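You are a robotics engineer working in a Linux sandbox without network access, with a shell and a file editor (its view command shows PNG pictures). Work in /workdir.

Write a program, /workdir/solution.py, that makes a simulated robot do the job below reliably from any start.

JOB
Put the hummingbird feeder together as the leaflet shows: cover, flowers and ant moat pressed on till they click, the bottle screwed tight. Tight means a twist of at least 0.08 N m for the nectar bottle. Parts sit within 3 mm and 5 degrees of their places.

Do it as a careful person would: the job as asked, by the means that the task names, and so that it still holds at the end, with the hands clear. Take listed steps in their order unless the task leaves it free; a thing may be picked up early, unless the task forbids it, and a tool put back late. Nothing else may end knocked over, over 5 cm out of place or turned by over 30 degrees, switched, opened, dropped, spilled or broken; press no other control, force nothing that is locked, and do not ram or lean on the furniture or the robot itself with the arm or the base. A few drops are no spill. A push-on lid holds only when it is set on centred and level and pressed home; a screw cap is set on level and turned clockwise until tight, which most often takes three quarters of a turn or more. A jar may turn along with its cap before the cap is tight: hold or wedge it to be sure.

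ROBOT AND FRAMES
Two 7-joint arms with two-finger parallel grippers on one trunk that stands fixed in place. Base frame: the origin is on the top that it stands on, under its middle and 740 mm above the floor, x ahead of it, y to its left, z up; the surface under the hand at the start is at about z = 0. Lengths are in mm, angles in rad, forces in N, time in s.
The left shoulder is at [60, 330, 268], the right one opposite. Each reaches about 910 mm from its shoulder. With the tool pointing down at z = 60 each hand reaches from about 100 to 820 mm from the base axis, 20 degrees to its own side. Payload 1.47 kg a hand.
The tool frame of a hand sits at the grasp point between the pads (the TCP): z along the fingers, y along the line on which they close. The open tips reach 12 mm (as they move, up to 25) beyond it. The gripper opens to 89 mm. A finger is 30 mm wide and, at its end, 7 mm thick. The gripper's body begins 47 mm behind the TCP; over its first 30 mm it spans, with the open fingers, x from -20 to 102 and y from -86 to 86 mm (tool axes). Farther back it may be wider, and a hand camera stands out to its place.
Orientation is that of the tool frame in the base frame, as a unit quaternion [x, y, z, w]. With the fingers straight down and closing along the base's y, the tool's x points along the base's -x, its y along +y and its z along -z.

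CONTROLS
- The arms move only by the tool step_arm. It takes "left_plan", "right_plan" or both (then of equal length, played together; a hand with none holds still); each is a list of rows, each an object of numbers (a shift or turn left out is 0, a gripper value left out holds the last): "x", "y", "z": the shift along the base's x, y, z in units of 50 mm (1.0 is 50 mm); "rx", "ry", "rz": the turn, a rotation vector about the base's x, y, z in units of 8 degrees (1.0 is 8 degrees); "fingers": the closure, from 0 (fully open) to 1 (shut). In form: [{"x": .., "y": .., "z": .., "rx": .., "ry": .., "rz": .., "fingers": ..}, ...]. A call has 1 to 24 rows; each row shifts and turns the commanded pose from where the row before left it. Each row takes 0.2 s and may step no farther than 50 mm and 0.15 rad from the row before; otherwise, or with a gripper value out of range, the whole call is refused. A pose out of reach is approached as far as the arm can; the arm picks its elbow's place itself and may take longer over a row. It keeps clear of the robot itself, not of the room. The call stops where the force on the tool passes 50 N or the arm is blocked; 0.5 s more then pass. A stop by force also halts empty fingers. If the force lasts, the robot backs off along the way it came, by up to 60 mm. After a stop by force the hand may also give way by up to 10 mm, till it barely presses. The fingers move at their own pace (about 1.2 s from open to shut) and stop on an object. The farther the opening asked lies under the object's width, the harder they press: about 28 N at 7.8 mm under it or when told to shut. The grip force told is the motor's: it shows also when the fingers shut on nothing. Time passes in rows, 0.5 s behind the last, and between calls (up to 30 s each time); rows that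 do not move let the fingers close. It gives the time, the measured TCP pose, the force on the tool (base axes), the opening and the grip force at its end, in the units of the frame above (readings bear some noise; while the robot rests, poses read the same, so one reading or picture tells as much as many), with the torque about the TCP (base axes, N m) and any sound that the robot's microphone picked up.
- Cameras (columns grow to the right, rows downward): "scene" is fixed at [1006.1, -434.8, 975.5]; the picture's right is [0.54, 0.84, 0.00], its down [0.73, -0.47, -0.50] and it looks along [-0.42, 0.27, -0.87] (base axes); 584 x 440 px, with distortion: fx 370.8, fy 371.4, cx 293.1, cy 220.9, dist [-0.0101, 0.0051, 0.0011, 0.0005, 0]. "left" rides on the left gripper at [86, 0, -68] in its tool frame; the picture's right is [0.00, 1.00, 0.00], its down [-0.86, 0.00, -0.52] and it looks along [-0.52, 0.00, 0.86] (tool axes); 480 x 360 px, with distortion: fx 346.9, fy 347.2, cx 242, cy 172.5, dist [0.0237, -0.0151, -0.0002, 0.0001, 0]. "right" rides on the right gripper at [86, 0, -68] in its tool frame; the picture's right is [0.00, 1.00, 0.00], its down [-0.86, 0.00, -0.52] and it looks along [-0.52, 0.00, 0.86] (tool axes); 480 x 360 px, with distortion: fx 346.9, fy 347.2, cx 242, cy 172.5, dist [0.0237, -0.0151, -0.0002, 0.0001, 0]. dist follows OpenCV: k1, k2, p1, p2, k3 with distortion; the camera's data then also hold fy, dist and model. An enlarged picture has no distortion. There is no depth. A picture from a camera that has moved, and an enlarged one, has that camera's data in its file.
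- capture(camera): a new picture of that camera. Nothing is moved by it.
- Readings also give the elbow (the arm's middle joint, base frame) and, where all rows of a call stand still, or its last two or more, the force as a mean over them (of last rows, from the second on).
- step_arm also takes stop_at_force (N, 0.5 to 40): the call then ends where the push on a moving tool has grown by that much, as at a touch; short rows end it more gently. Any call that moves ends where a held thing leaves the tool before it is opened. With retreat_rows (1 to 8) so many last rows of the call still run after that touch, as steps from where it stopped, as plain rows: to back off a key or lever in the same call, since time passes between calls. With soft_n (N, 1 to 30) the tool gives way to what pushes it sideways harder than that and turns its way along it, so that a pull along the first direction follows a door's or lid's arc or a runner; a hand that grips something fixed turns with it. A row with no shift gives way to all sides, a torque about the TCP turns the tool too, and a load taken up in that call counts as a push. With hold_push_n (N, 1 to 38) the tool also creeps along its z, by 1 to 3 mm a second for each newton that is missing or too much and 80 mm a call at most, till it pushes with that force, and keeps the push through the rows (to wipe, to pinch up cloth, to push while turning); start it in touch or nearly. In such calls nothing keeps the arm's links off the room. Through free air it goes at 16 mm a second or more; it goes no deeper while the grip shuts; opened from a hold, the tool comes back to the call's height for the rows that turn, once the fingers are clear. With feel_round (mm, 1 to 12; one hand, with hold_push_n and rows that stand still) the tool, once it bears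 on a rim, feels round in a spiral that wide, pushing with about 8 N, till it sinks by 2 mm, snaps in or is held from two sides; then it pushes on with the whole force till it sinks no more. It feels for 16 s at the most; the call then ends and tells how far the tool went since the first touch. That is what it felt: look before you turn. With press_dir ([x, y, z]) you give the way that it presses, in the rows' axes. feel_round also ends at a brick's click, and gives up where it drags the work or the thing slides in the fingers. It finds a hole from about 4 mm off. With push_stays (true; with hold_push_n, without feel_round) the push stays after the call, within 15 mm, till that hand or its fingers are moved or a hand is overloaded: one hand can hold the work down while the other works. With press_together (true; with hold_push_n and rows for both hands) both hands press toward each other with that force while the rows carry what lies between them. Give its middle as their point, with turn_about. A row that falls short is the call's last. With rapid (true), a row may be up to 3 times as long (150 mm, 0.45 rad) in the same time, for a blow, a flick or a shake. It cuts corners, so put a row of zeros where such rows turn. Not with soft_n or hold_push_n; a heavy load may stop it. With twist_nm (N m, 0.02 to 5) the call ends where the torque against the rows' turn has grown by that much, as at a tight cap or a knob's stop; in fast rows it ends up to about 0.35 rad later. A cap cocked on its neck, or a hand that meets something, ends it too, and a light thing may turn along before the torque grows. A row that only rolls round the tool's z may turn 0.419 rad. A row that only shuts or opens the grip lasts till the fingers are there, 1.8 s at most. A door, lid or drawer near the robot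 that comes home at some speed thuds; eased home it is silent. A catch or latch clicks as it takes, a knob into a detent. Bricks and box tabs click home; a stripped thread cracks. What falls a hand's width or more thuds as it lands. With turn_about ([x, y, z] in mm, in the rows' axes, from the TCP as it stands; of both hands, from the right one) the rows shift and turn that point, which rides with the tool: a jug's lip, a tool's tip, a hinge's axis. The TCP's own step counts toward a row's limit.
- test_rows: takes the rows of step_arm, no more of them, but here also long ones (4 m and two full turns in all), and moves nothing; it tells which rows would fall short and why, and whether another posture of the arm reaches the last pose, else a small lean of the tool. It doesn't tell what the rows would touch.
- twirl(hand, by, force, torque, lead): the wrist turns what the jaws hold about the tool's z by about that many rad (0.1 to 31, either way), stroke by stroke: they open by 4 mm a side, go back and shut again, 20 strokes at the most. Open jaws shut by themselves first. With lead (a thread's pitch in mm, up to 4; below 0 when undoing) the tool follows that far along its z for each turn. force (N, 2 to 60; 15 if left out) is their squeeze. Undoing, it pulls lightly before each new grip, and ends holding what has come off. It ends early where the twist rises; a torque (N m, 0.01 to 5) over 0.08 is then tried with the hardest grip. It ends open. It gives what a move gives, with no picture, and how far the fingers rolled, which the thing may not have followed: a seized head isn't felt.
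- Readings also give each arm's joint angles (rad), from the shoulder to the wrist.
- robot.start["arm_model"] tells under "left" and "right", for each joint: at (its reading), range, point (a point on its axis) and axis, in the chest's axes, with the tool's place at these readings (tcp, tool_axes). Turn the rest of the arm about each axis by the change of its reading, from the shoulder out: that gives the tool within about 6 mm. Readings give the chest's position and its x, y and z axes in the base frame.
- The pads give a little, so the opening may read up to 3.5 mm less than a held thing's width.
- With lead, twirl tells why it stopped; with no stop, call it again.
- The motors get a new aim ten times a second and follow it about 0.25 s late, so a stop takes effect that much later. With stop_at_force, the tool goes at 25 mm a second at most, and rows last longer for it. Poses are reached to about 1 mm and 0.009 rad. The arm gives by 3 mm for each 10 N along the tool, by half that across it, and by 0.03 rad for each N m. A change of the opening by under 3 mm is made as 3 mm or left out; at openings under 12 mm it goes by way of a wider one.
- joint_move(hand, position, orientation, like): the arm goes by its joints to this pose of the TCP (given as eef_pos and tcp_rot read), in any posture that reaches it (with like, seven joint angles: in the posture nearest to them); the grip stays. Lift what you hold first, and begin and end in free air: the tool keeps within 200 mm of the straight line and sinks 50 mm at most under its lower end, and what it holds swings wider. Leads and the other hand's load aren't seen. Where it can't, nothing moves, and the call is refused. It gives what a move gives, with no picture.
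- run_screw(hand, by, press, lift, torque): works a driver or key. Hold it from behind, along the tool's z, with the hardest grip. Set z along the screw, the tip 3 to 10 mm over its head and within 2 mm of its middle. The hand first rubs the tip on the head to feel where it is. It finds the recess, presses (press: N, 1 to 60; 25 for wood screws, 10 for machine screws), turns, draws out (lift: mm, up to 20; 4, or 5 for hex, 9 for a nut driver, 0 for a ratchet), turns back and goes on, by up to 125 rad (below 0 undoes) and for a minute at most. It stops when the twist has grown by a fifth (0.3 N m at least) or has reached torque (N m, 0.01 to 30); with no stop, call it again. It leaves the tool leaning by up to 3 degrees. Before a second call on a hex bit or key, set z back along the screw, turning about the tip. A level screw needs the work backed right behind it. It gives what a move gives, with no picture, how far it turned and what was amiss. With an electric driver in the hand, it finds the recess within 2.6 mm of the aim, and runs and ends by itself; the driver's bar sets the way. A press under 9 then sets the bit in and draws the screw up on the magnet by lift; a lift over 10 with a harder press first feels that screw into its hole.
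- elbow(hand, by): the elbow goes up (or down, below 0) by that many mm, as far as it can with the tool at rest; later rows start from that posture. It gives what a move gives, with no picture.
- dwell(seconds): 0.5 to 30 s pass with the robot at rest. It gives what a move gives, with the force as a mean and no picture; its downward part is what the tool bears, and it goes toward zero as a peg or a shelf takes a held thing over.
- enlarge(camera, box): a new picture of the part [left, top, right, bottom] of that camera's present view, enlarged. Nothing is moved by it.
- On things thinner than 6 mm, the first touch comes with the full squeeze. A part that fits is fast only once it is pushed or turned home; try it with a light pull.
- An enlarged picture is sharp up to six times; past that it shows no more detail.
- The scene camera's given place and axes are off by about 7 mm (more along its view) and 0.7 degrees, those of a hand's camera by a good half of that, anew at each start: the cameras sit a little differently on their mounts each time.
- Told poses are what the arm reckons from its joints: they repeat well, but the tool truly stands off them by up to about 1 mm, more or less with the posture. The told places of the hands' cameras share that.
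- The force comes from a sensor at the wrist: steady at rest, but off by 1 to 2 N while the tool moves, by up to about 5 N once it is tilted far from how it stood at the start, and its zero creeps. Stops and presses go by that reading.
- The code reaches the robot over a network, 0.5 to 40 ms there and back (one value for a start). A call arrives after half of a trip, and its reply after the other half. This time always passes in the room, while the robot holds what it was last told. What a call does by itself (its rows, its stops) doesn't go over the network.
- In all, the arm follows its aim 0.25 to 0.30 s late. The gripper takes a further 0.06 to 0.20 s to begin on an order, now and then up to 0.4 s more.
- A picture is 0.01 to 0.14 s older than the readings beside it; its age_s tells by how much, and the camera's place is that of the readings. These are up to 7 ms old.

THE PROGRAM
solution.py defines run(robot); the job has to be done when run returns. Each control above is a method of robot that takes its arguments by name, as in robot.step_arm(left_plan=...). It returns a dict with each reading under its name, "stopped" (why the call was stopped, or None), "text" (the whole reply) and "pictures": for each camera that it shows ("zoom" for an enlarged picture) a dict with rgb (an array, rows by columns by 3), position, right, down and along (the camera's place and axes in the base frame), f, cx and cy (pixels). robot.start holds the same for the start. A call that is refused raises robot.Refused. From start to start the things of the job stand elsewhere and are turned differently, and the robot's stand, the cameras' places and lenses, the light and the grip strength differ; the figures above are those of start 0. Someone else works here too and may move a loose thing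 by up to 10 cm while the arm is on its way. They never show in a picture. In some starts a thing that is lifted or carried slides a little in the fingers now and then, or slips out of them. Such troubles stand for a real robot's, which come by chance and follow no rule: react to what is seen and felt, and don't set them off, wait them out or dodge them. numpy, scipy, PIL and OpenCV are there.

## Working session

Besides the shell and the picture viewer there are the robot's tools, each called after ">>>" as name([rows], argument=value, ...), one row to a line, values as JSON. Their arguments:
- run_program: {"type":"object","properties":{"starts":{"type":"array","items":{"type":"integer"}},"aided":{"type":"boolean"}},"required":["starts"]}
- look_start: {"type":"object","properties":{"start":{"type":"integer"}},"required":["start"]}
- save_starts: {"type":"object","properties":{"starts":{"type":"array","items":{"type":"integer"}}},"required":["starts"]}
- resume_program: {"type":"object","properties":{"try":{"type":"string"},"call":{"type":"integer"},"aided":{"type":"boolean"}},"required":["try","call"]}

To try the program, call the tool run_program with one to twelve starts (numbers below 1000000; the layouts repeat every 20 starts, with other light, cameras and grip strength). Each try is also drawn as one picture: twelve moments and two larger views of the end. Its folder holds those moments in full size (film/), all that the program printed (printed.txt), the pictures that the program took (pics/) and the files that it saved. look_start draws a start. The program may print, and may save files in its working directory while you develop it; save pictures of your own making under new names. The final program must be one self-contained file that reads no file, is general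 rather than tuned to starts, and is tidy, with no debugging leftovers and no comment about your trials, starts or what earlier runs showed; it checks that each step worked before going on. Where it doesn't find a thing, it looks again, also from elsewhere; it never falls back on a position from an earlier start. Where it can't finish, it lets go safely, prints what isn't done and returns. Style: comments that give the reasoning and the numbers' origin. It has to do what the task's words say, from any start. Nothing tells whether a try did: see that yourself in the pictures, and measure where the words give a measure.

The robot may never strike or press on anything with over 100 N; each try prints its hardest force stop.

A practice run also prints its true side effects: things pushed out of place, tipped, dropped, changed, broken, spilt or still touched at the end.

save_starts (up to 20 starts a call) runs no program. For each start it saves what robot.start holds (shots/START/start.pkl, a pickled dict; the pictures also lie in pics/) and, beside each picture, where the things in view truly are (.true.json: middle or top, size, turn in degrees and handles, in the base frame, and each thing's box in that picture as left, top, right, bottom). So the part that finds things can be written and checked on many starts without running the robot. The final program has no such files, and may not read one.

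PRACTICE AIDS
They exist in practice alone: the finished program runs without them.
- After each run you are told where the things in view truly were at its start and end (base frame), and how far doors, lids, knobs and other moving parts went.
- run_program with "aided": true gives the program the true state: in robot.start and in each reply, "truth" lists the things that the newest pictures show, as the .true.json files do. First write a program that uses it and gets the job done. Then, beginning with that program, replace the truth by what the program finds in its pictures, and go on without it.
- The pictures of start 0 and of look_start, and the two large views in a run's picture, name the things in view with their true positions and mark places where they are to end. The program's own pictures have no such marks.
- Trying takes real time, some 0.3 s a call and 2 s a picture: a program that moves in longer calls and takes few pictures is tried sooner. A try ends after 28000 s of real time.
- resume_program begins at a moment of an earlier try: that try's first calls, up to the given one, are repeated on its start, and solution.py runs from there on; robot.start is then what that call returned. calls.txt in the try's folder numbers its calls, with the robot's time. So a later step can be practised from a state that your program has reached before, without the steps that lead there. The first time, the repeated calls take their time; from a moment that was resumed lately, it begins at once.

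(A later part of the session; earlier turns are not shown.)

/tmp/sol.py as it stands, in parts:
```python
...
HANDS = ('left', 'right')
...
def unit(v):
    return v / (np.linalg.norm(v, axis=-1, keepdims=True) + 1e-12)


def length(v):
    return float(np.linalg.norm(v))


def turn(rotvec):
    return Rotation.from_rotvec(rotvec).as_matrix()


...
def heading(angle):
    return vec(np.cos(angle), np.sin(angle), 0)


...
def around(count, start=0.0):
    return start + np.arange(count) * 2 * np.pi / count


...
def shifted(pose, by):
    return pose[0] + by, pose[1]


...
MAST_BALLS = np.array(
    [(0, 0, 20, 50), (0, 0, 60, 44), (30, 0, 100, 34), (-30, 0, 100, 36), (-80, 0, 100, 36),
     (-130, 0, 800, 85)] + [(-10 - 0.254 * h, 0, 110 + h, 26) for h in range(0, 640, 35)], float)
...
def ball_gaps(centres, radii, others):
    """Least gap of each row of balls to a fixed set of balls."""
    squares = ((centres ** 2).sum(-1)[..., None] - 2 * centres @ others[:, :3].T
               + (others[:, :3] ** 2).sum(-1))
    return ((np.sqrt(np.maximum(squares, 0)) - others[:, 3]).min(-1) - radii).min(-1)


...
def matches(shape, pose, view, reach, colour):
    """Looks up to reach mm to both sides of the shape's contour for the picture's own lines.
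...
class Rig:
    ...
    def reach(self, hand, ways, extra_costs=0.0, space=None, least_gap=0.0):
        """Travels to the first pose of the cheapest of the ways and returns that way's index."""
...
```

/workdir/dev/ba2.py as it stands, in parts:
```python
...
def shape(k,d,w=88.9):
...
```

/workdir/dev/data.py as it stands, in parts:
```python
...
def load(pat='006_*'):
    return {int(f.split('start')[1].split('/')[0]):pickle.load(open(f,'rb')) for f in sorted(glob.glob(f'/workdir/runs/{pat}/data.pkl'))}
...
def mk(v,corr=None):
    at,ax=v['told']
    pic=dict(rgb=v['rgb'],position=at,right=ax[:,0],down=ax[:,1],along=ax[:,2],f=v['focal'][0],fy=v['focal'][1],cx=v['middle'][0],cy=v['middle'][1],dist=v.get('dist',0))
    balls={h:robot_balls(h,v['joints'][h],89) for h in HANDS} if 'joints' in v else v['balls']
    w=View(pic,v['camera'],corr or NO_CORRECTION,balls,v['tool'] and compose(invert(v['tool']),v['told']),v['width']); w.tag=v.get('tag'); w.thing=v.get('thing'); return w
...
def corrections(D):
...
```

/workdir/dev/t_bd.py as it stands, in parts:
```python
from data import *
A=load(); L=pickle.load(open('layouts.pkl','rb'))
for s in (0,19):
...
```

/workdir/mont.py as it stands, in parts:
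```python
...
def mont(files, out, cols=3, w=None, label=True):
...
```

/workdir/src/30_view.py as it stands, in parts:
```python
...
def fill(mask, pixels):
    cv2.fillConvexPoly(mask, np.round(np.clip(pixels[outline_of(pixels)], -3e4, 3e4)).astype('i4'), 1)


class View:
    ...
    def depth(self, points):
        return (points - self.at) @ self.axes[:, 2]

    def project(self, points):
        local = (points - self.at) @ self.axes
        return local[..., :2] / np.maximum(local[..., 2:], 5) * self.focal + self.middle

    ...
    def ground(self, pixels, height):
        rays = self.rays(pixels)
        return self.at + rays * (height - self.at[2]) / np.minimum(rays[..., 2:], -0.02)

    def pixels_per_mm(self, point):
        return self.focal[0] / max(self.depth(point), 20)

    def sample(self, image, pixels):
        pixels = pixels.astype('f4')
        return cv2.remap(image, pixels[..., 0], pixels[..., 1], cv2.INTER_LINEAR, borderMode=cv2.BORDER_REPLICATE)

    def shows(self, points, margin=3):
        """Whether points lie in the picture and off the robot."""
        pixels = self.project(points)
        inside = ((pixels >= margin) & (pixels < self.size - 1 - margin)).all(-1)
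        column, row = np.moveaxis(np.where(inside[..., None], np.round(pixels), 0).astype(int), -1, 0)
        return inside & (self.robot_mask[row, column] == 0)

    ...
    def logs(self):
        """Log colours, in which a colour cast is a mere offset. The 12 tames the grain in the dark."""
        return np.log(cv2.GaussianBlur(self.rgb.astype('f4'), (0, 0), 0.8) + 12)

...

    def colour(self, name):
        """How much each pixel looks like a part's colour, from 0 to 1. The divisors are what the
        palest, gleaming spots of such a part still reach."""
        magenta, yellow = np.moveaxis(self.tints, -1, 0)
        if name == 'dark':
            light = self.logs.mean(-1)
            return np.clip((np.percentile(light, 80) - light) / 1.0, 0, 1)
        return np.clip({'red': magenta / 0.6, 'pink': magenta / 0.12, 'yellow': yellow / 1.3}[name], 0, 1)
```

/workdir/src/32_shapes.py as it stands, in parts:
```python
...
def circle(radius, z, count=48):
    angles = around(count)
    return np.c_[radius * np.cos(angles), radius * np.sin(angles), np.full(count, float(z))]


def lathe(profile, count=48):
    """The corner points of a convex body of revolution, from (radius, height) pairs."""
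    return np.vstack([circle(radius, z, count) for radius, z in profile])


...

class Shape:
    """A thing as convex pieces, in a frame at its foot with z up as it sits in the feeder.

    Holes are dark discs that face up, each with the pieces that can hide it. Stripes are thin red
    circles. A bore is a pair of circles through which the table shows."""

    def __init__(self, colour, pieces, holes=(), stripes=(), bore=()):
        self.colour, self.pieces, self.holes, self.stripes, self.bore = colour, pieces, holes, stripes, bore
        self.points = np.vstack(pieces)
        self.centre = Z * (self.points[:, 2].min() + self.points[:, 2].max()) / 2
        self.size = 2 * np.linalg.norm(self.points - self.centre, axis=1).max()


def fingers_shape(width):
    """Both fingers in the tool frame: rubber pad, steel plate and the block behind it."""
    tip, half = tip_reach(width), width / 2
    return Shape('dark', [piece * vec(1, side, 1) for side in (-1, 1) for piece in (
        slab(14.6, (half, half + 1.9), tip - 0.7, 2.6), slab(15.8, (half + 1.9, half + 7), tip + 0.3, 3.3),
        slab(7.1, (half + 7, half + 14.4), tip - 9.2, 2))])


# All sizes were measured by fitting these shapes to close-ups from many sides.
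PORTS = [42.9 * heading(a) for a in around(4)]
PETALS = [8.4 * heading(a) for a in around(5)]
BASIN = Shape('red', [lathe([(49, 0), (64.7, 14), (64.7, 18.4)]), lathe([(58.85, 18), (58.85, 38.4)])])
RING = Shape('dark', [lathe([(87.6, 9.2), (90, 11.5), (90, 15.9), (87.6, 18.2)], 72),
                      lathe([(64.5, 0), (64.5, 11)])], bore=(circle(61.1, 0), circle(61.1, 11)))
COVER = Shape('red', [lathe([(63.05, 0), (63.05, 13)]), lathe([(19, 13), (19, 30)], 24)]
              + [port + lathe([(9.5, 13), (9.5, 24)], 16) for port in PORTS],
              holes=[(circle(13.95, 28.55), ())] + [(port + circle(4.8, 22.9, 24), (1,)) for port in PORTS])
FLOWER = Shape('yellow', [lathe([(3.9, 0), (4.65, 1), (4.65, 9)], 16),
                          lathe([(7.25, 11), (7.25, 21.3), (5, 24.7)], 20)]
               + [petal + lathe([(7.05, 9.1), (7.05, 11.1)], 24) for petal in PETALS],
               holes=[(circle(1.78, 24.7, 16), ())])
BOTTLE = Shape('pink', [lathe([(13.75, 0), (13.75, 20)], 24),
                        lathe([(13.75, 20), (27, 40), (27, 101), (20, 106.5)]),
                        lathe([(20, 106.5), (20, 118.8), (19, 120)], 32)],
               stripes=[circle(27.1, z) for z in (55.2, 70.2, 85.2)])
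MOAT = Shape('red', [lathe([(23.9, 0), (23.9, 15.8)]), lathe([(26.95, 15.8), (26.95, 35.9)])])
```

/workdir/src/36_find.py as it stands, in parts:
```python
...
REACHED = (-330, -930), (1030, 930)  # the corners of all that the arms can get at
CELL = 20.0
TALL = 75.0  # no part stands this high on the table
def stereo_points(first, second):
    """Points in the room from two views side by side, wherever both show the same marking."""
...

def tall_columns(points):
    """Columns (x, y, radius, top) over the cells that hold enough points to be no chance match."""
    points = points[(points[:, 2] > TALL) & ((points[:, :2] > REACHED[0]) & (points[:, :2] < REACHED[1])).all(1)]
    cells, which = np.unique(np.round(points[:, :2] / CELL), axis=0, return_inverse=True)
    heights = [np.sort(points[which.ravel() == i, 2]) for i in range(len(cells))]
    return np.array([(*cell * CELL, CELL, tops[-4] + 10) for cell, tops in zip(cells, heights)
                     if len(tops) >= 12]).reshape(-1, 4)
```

View /workdir/v/a.png

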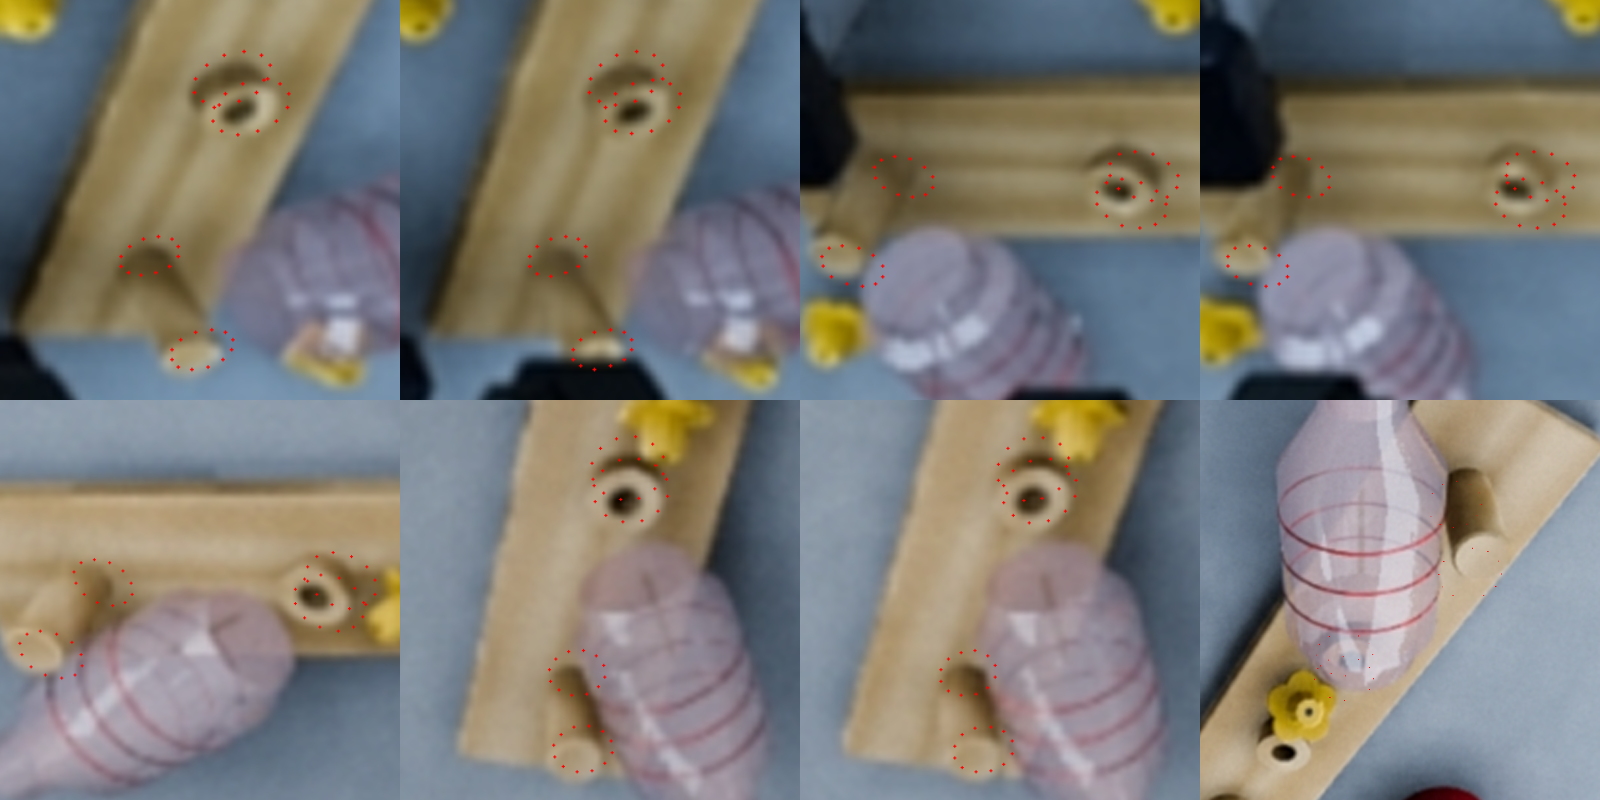

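```bash
cd /workdir; python3 - <<'E'
import re
p='src/30_view.py'; s=open(p).read()
a=s.index("    def colour(self, name):")
s=s[:a]+'''    def colour(self, name):
        """How much each pixel looks like a colour, from 0 to 1. The divisors are what the palest,
        gleaming spots of a thing of that colour still reach."""
        magenta, yellow = np.moveaxis(self.tints, -1, 0)
        light = self.logs.mean(-1)
        dark = np.percentile(light, 80) - light
        return np.clip({
            'dark': lambda: dark,
            'red': lambda: magenta / 0.6,
            'yellow': lambda: yellow / 1.3,
            'pink': lambda: magenta / 0.12 * (magenta < 0.7) * (yellow > -0.2) * (dark < 1),
            'wood': lambda: (magenta + 2 * yellow - 0.1) / 0.3 * (magenta < 0.1),
            'grey': lambda: (np.abs(magenta) < 0.12) * (np.abs(yellow) < 0.2) * 1.0,
        }[name](), 0, 1).astype('f4')

    def hide(self, shape, pose):
        """Takes what a thing covers out of the picture, so that what is behind it can be fitted."""
        for piece in shape.pieces:
            middle = piece.mean(0)
            wider = piece + 1.5 * unit(piece - middle)
            fill(self.robot_mask, self.project(pose[0] + wider @ pose[1].T))
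        return self
'''
open(p,'w').write(s)
p='src/32_shapes.py'; s=open(p).read()
s+='''SOCKETS = [x * X for x in (-46, 16, 78, 140)]
BOARD = Shape('wood', [plank(-172.5, 172.5), plank(-172.5, -156), plank(156, 172.5),
                       lathe([(9, 12), (9, 55)], 16) - 129 * X]
              + [socket + lathe([(11, 12), (11, 24)], 16) for socket in SOCKETS],
              holes=[(socket + circle(4.8, 23, 16), ()) for socket in SOCKETS])
'''
s=s.replace('''class Shape:''','''def plank(start, end):
    """A length of the drying board, which is 70 mm wide and 12 mm thick."""
    return np.array([(x, y, z) for x in (start, end) for y in (-35, 35) for z in (0, 12)], float)


class Shape:''')
s=s.replace('''        self.size = 2 * np.linalg.norm(self.points - self.centre, axis=1).max()
''','''        self.size = 2 * np.linalg.norm(self.points - self.centre, axis=1).max()

    def middle(self, pose):
        return pose[0] + pose[1] @ self.centre

    def lowest(self, pose):
        return float(pose[0][2] + (self.points @ pose[1][2]).min())

    def standing(self, rotation, at, floor=0.0):
        """The pose with this rotation whose middle is over a place and that touches the floor."""
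        pose = at - rotation @ self.centre, rotation
        return shifted(pose, (floor - self.lowest(pose)) * Z)

    def columns(self, pose):
        """Upright columns (x, y, radius, top) that hold the shape: a row of them for each piece."""
        columns = []
        for piece in self.pieces:
            points = pose[0] + piece @ pose[1].T
            middle, (long, wide), angle = cv2.minAreaRect(points[:, :2].astype('f4'))
            along = heading(np.radians(angle + 90 * (wide > long)))[:2]
            half, radius = abs(long - wide) / 2, min(long, wide) / 2
            columns += [(*(middle + along * step), radius, points[:, 2].max())
                        for step in np.linspace(-half, half, 1 + round(4 * half / max(radius, 4)))]
        return np.array(columns)

    @cached_property
    def balls(self):
        """Small balls spread over the outline, to stand for the thing while it is carried."""
        radius, chosen = 1 + self.size / 30, [self.points[0]]
        apart = np.linalg.norm(self.points - chosen[0], axis=1)
        while apart.max() > 4.5 * radius:
            chosen.append(self.points[apart.argmax()])
            apart = np.minimum(apart, np.linalg.norm(self.points - chosen[-1], axis=1))
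        chosen = np.array(chosen)
        return np.c_[chosen - radius * unit(chosen - self.centre), np.full(len(chosen), radius)]
''')
open(p,'w').write(s)

p='src/36_find.py'; s=open(p).read()
a=s.index("def tall_columns(points):")
s=s[:a]+'''def leaflet_corners(points):
    """The corners of the sloping plane that holds most of the tall points, from the table up."""
    points = points[:: max(1, len(points) // 4000)]
    random, best = np.random.default_rng(0), np.zeros(len(points), bool)
    for _ in range(300 if len(points) > 300 else 0):
        first = points[random.integers(len(points))]
        near = np.linalg.norm(points - first, axis=1) < 300
        normal = unit(np.cross(*(random.choice(points[near], 2) - first)))
        on_it = near & (np.abs((points - first) @ normal) < 7)
        if 0.25 < abs(normal[2]) < 0.93 and on_it.sum() > best.sum() and points[on_it, 2].std() > 15:
            best = on_it
    if not best.any():
        return None
    for _ in range(2):
        middle = points[best].mean(0)
        normal = np.linalg.svd(points[best] - middle, full_matrices=False)[2][2]
        best = (np.abs((points - middle) @ normal) < 8) & (np.linalg.norm(points - middle, axis=1) < 300)
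    across = unit(np.cross(Z, normal))
    up = np.cross(normal, across)
    # The print ends about 12 mm short of the card's edges.
    left, right = np.percentile((points[best] - middle) @ across, (0.5, 99.5)) + (-15, 15)
    top = np.percentile((points[best] - middle) @ up, 99.5) + 20
    return np.array([middle + a * across + b * up for a, b in
                     ((left, -middle[2] / up[2]), (right, -middle[2] / up[2]), (right, top), (left, top))])


def leaflet_columns(corners):
    """Columns under the card and under its stand, which reaches 25 mm past the upper edge."""
    across, up = corners[1] - corners[0], corners[3] - corners[0]
    wide, deep, radius = length(across), length(up[:2]), 14
    return np.array([(*(corners[0] + across * a / wide + up * b / deep)[:2], radius, up[2] * min(b + 6, deep) / deep)
                     for a in np.linspace(radius - 3, wide - radius + 3, int(wide / 18))
                     for b in np.arange(radius - 3, deep + 25 - radius / 2, 16)])


def cell_columns(points):
    """Columns over the cells that hold many points and have such neighbours: no chance matches."""
    cells, which, counts = np.unique(np.round(points[:, :2] / CELL), axis=0, return_inverse=True, return_counts=True)
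    columns = np.array([(*cells[i] * CELL, CELL * 0.7, np.sort(points[which.ravel() == i, 2])[-6] + 10)
                        for i in np.flatnonzero(counts >= 15)]).reshape(-1, 4)
    alike = (np.abs(columns[:, None] - columns) < (1.5 * CELL, 1.5 * CELL, 1, 90)).all(-1)
    return columns[alike.sum(1) >= 3]


def tall_things(pairs):
    """The leaflet's corners, if it was seen, and columns for it and for all else that is tall."""
    points = np.vstack([stereo_points(*pair) for pair in pairs])
    points = points[(points[:, 2] > TALL) & ((points[:, :2] > REACHED[0]) & (points[:, :2] < REACHED[1])).all(1)]
    robot = np.vstack([MAST_BALLS] + [pairs[0][0].balls[hand][:5] for hand in HANDS])
    points = points[ball_gaps(points[:, None], 0, robot) > 45]
    corners = leaflet_corners(points)
    if corners is None:
        return None, cell_columns(points)
    card = leaflet_columns(corners)
    rest = cell_columns(points)
    beside = np.linalg.norm(rest[:, None, :2] - card[:, :2], axis=-1).min(1, initial=99) > 2 * CELL
    return corners, np.vstack([card, rest[beside]])


class TopView:
    """Views straightened onto a plane at about the parts' height and blended into one map."""

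    STEP = 4.0

    def __init__(self, views, leaflet, low=REACHED[0], high=REACHED[1], height=18.0):
        x, y = np.meshgrid(*(np.arange(a, b, self.STEP) for a, b in zip(low, high)))
        self.points = np.dstack([x, y, np.full(x.shape, height)])
        self.views, self.weights = views, []
        for view in views:
            printed = np.zeros(view.rgb.shape[:2], 'u1')
            if leaflet is not None:
                # The leaflet's pictures show the same parts. Only what is before the camera is drawn.
                steps = np.linspace(0, 1, 30)[:, None]
                rim = np.vstack([a + steps * (b - a) for a, b in zip(leaflet, np.roll(leaflet, 1, 0))])
                if (view.depth(rim) > 30).sum() > 3:
                    fill(printed, view.project(rim[view.depth(rim) > 30]))
            seen = view.shows(self.points) & (view.sample(printed, view.project(self.points)) == 0)
            self.weights.append((seen * (500 / np.linalg.norm(self.points - view.at, axis=-1)) ** 4).astype('f4'))
        self.seen = (sum(self.weights) > 0.05).astype('f4')
        self.grey = self.blend('grey')

    def blend(self, colour):
        total = sum(weight * view.sample(view.colour(colour), view.project(self.points))
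                    for view, weight in zip(self.views, self.weights))
        return total / (sum(self.weights) + 1e-6) * self.seen

    def band(self, image, inner, outer, half=0.0, angle=0.0):
        """Round each place, the mean of an image between two distances from a line 2 half long.
        Where less than a third of that band was seen, the unseen counts as zero."""
        steps = np.arange(-int((half + outer) / self.STEP), int((half + outer) / self.STEP) + 1) * self.STEP
        u, v = turn(-angle * Z)[:2, :2] @ np.reshape(np.meshgrid(steps, steps), (2, -1))
        distance = np.hypot(np.maximum(np.abs(u) - half, 0), v).reshape(len(steps), -1)
        kernel = ((distance >= inner) & (distance <= outer)).astype('f4')
        total, seen = (cv2.filter2D(each, -1, kernel / kernel.sum(), borderType=cv2.BORDER_CONSTANT)
                       for each in (image, self.seen))
        return total / np.maximum(seen, 0.6 if inner == 0 else 0.33)

    def places(self, colour, bands, half=0.0):
        """The spots (score, place, angle) that best match a pattern of bands (inner and outer
        radius, weight), best first. Only those with grey round them are on this table."""
        image, angles = self.blend(colour), around(2 + 2 * int(half / 4))[:1 + int(half / 4)]
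        scores = np.array([sum(weight * self.band(image, inner, outer, half, angle) for inner, outer, weight in bands)
                           for angle in angles])
        size = bands[0][1]
        best = scores.max(0) * np.clip(self.band(self.grey, size + 15, size + 60) / 0.3, 0, 1)
        spots = []
        while best.max() > 0.12 and len(spots) < 8:
            at = np.unravel_index(best.argmax(), best.shape)
            spots.append((float(best[at]), self.points[at], angles[scores[(slice(None), *at)].argmax()]))
            best[np.linalg.norm(self.points - self.points[at], axis=-1) < 2 * size + half] = 0
        return spots


def silhouette_guesses(shape, rests, view, near, within):
    """Slides the shape's silhouette in each resting pose over the picture, up to within mm from a
    place. Returns the poses where they cover most of the colour and least else, best first."""
    shrink = min(1.0, 48 / (shape.size * view.pixels_per_mm(near)))
    gain = np.where(view.robot_mask, -0.1, view.colour(shape.colour) - (0.3 if shape.bore else 0.5)).astype('f4')
    gain = cv2.resize(gain, None, fx=shrink, fy=shrink, interpolation=cv2.INTER_AREA)
    pixel, slide, half = view.project(near), int(within * view.pixels_per_mm(near) * shrink) + 1, 34
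    corner = np.round(pixel * shrink) - half - slide
    window = cv2.warpAffine(gain, np.c_[np.eye(2), -corner], (2 * (half + slide) + 1,) * 2, borderValue=-0.2)
    guesses = []
    for rest in rests:
        height = shape.middle(rest)[2]
        at = view.ground(pixel, height) - rest[1] @ shape.centre

        def drawn(pieces):
            stamp = np.zeros((2 * half + 1,) * 2, 'u1')
            for piece in pieces:
                fill(stamp, (view.project(at + piece @ rest[1].T) - pixel) * shrink + half)
            return stamp.astype('f4')

        scores = cv2.matchTemplate(window, drawn(shape.pieces) * (1 - drawn(shape.bore)), cv2.TM_CCORR)
        _, score, _, best = cv2.minMaxLoc(scores)
        centre = view.ground((corner + best + half + 0.5) / shrink - 0.5, height)
        guesses.append((score, (centre - rest[1] @ shape.centre, rest[1])))
    return [pose for _, pose in sorted(guesses, key=lambda guess: -guess[0])]
'''
open(p,'w').write(s)
E
cd dev; cat > t_st.py <<'E'
from data import *
import time
A=load(sys.argv[1] if len(sys.argv)>1 else '006_*'); L=pickle.load(open('layouts.pkl','rb')); ims=[]
PAT=dict(disc=('red',[(0,55,1),(70,82,-1)],0),moat=('red',[(0,24,1),(36,48,-1)],0),flower=('yellow',[(0,11,1),(20,30,-.7)],0),ring=('dark',[(80,91,1),(98,110,-.5),(30,52,-.5)],0),bottle=('pink',[(0,22,1),(36,46,-1)],25),board=('wood',[(0,32,1),(42,56,-1)],137))
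for s,D in A.items():
    C=corrections(D); V=[mk(v,C[v['camera']]) for v in D['views'] if v['tag'] in('pairA','pairB')]; t=time.time()
    cor,Cs=tall_things(list(zip(V[::2],V[1::2]))); t1=time.time()-t
    T=TopView(V,cor); t2=time.time()-t; F={k:T.places(*p) for k,p in PAT.items()}; print(s,len(Cs),'%.1f %.1f %.1f'%(t1,t2,time.time()-t))
    for k,f in F.items():
        tr=[np.array(c[:2]) for n,c,*_ in L[s%20] if k[-5:] in n or k=='disc' and('basin' in n or 'cover' in n)]
        print('   ',k,[(round(sc,2),int(min([length(p[:2]-c) for c in tr]+[999]))) for sc,p,a in f][:6])
    k=.35; rgb=sum(w[...,None]*v.sample(v.rgb,v.project(T.points)) for v,w in zip(V,T.weights))/(sum(T.weights)[...,None]+1e-6)
    im=cv2.resize(rgb.astype('u1')[:,:,::-1].transpose(1,0,2)[::-1,::-1].copy(),None,fx=4*k,fy=4*k); px=lambda p:(int((930-p[1])*k),int((1030-p[0])*k))
    for c in Cs: cv2.circle(im,px(c),2,tuple(map(int,cv2.applyColorMap(np.uint8([[min(255,c[3]/450*255)]]),cv2.COLORMAP_JET)[0,0])),-1)
    for n,c,sz,y,t in L[s%20]:
        if 'leaf' in n: b=cv2.boxPoints(((float(c[0]),float(c[1])),(float(sz[0]),float(sz[1])),float(np.degrees(y)))); cv2.polylines(im,[np.array([px(p) for p in b])],True,(255,255,255))
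    cv2.putText(im,str(s),(5,20),0,.7,(0,255,255)); ims.append(im)
mont(ims,'/workdir/v/a.png',3,650)
E
python3 t_st.py
```

```text
0 419 1.1 1.8 4.5
    disc [(0.93, 2), (0.89, 14), (0.39, 228), (0.2, 406)]
    moat [(0.84, 1), (0.42, 267), (0.41, 232), (0.41, 700), (0.41, 610), (0.4, 187)]
    flower [(0.67, 7), (0.63, 9), (0.61, 121), (0.53, 10), (0.23, 673), (0.21, 741)]
    ring [(0.62, 692), (0.58, 8), (0.57, 590), (0.34, 999), (0.34, 970), (0.27, 882)]
    bottle [(0.74, 2), (0.34, 967), (0.33, 888), (0.32, 734), (0.31, 938), (0.3, 744)]
    board [(0.69, 9), (0.43, 792), (0.32, 999), (0.22, 195), (0.21, 999), (0.2, 441)]
12 480 1.0 1.6 4.3
    disc [(0.95, 4), (0.89, 3), (0.4, 164)]
    moat [(0.84, 999), (0.46, 999), (0.45, 999), (0.42, 999), (0.41, 999), (0.41, 999)]
    flower [(0.94, 9), (0.86, 2), (0.85, 8), (0.85, 7), (0.25, 293), (0.23, 185)]
    ring [(0.69, 3), (0.53, 999), (0.49, 668), (0.43, 717), (0.42, 766), (0.4, 943)]
    bottle [(0.71, 9), (0.42, 752), (0.39, 594), (0.37, 795), (0.25, 708), (0.23, 777)]
    board [(0.84, 999), (0.49, 999), (0.4, 999), (0.39, 999), (0.35, 999), (0.35, 999)]
16 452 1.0 1.6 4.4
    disc [(0.9, 8), (0.89, 1), (0.42, 206), (0.2, 435), (0.14, 477)]
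    moat [(0.79, 2), (0.42, 771), (0.41, 247), (0.41, 689), (0.41, 237), (0.4, 185)]
    flower [(0.82, 1), (0.7, 8), (0.7, 5), (0.57, 2), (0.28, 711), (0.21, 39)]
    ring [(0.64, 616), (0.62, 643), (0.61, 598), (0.59, 7), (0.39, 897), (0.32, 989)]
    bottle [(0.69, 7), (0.48, 999), (0.46, 965), (0.44, 738), (0.39, 999), (0.37, 967)]
    board [(0.75, 999), (0.41, 999), (0.37, 999), (0.24, 999), (0.23, 999), (0.22, 999)]
19 303 0.9 1.6 4.2
    disc [(0.93, 6), (0.88, 4), (0.36, 256), (0.15, 417)]
    moat [(0.92, 2), (0.49, 708), (0.47, 726), (0.44, 678), (0.43, 661), (0.41, 219)]
    flower [(0.94, 7), (0.92, 7), (0.88, 4), (0.7, 3), (0.26, 491), (0.25, 20)]
    ring [(0.59, 2), (0.55, 660), (0.52, 983), (0.51, 753), (0.45, 709), (0.33, 508)]
    bottle [(0.8, 2), (0.38, 68), (0.16, 892), (0.14, 404)]
    board [(0.86, 10), (0.3, 462), (0.3, 212), (0.3, 630), (0.25, 660), (0.22, 196)]
3 606 0.9 1.6 4.3
    disc [(0.9, 9), (0.87, 3), (0.41, 188), (0.15, 240)]
    moat [(0.8, 4), (0.42, 613), (0.42, 687), (0.41, 144), (0.41, 240), (0.4, 662)]
    flower [(0.75, 6), (0.75, 7), (0.71, 5), (0.69, 8), (0.27, 55), (0.24, 20)]
    ring [(0.57, 974), (0.48, 952), (0.38, 999), (0.38, 8), (0.29, 999), (0.26, 921)]
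    bottle [(0.67, 14), (0.37, 387), (0.36, 337), (0.32, 521), (0.3, 407), (0.29, 708)]
    board [(0.8, 999), (0.61, 999), (0.25, 999), (0.25, 999), (0.24, 999), (0.23, 999)]
8 483 0.9 1.6 4.2
    disc [(0.88, 7), (0.86, 5), (0.4, 295), (0.19, 534)]
    moat [(0.8, 1), (0.43, 598), (0.41, 289), (0.41, 293), (0.4, 570), (0.39, 333)]
    flower [(0.96, 2), (0.92, 1), (0.85, 3), (0.73, 4), (0.3, 281), (0.23, 305)]
    ring [(0.69, 745), (0.63, 6), (0.53, 610), (0.51, 999), (0.33, 725), (0.32, 660)]
    bottle [(0.79, 23), (0.31, 46), (0.29, 999), (0.29, 999), (0.28, 999), (0.27, 999)]
    board [(0.84, 999), (0.37, 999), (0.32, 999), (0.29, 999), (0.29, 999), (0.27, 999)]
```

View /workdir/v/a.png

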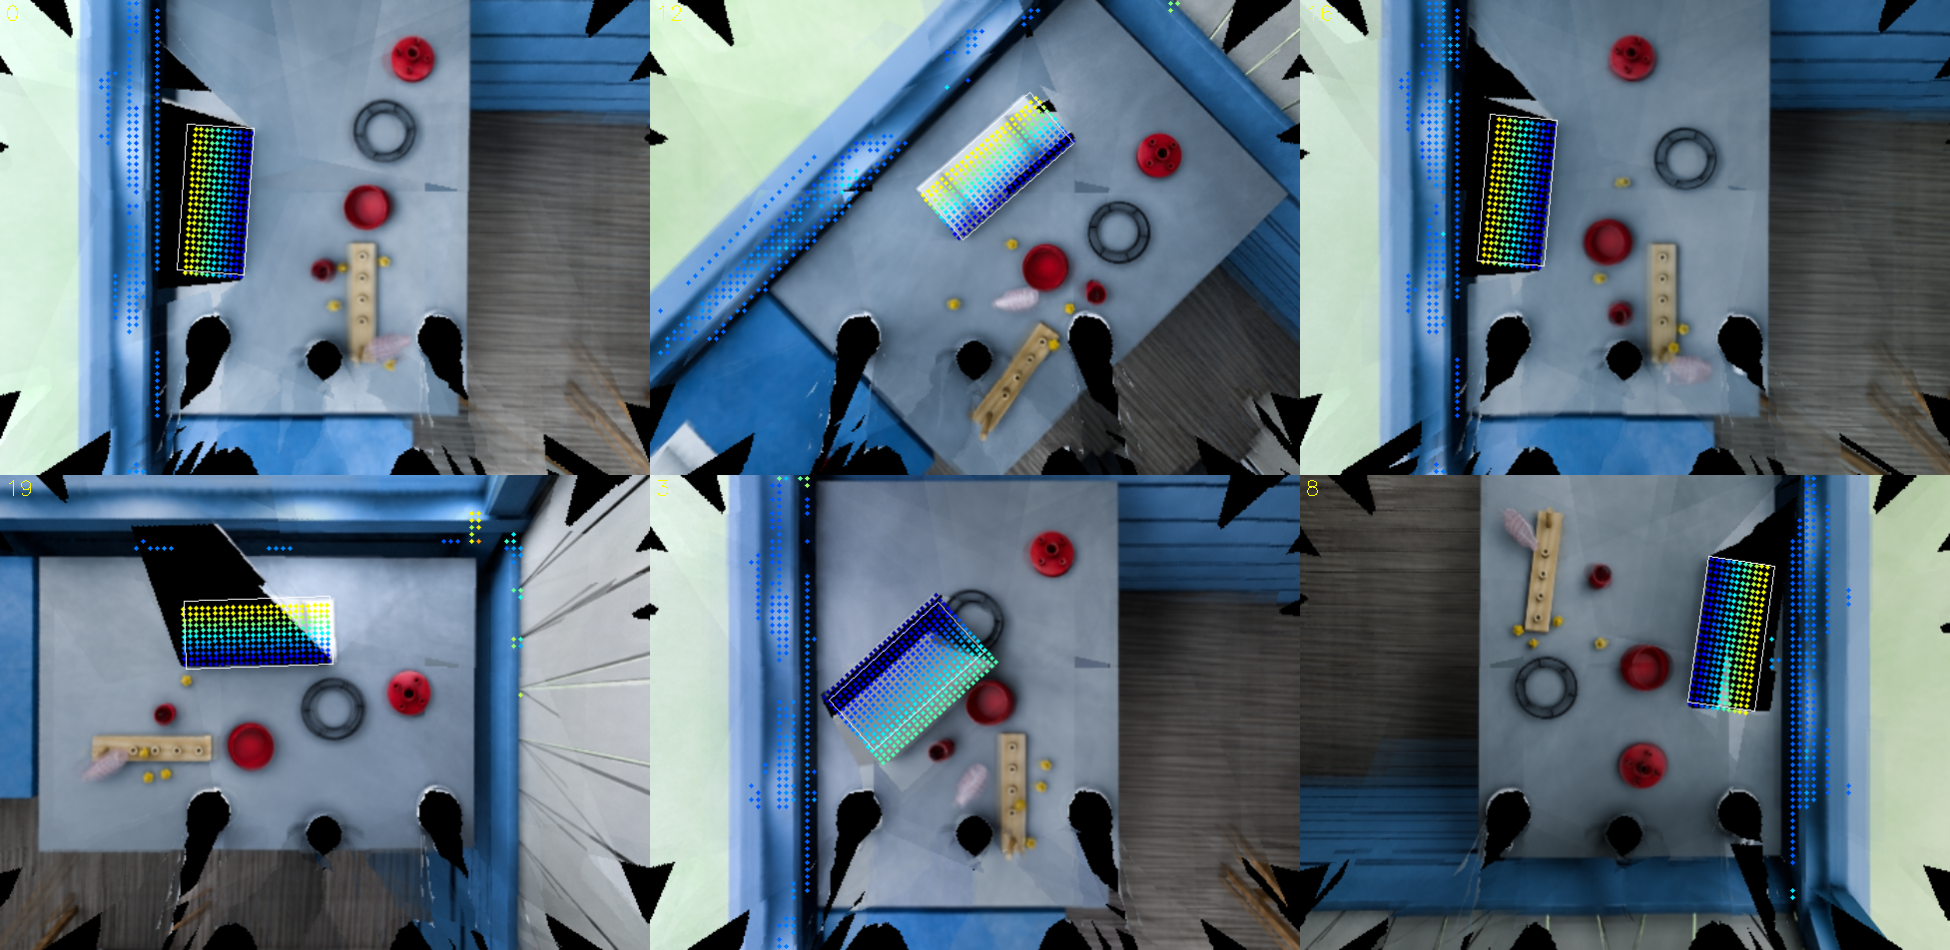

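```bash
cd /workdir; ls; wc -l src/*.py exp/*.py dev/*.py
```

```text
__pycache__
build.sh
dev
exp
mont.py
pics
runs
shots
solution.py
src
start0
tv.py
v
    80 src/10_base.py
   279 src/20_arm.py
   123 src/30_view.py
   104 src/32_shapes.py
   127 src/34_fit.py
   166 src/36_find.py
   127 src/40_rig.py
    92 exp/base.py
    28 exp/e1.py
    32 exp/e2.py
    64 exp/e3.py
    10 exp/e4.py
   100 exp/e5.py
    76 exp/e6.py
    74 exp/e7.py
    72 exp/e8.py
    75 exp/e9.py
    55 exp/head.py
    26 dev/arm_overlay.py
    67 dev/ba.py
    48 dev/ba1.py
   116 dev/ba2.py
    38 dev/carve.py
    28 dev/data.py
    26 dev/fake.py
    12 dev/flt.py
    13 dev/ov.py
     7 dev/show.py
    11 dev/t.py
    19 dev/t_bd.py
    14 dev/t_blk.py
    10 dev/t_blk2.py
    28 dev/t_col.py
    16 dev/t_fwd.py
    21 dev/t_plan.py
    33 dev/t_site.py
    18 dev/t_st.py
    11 dev/t_sv.py
  2246 total
```

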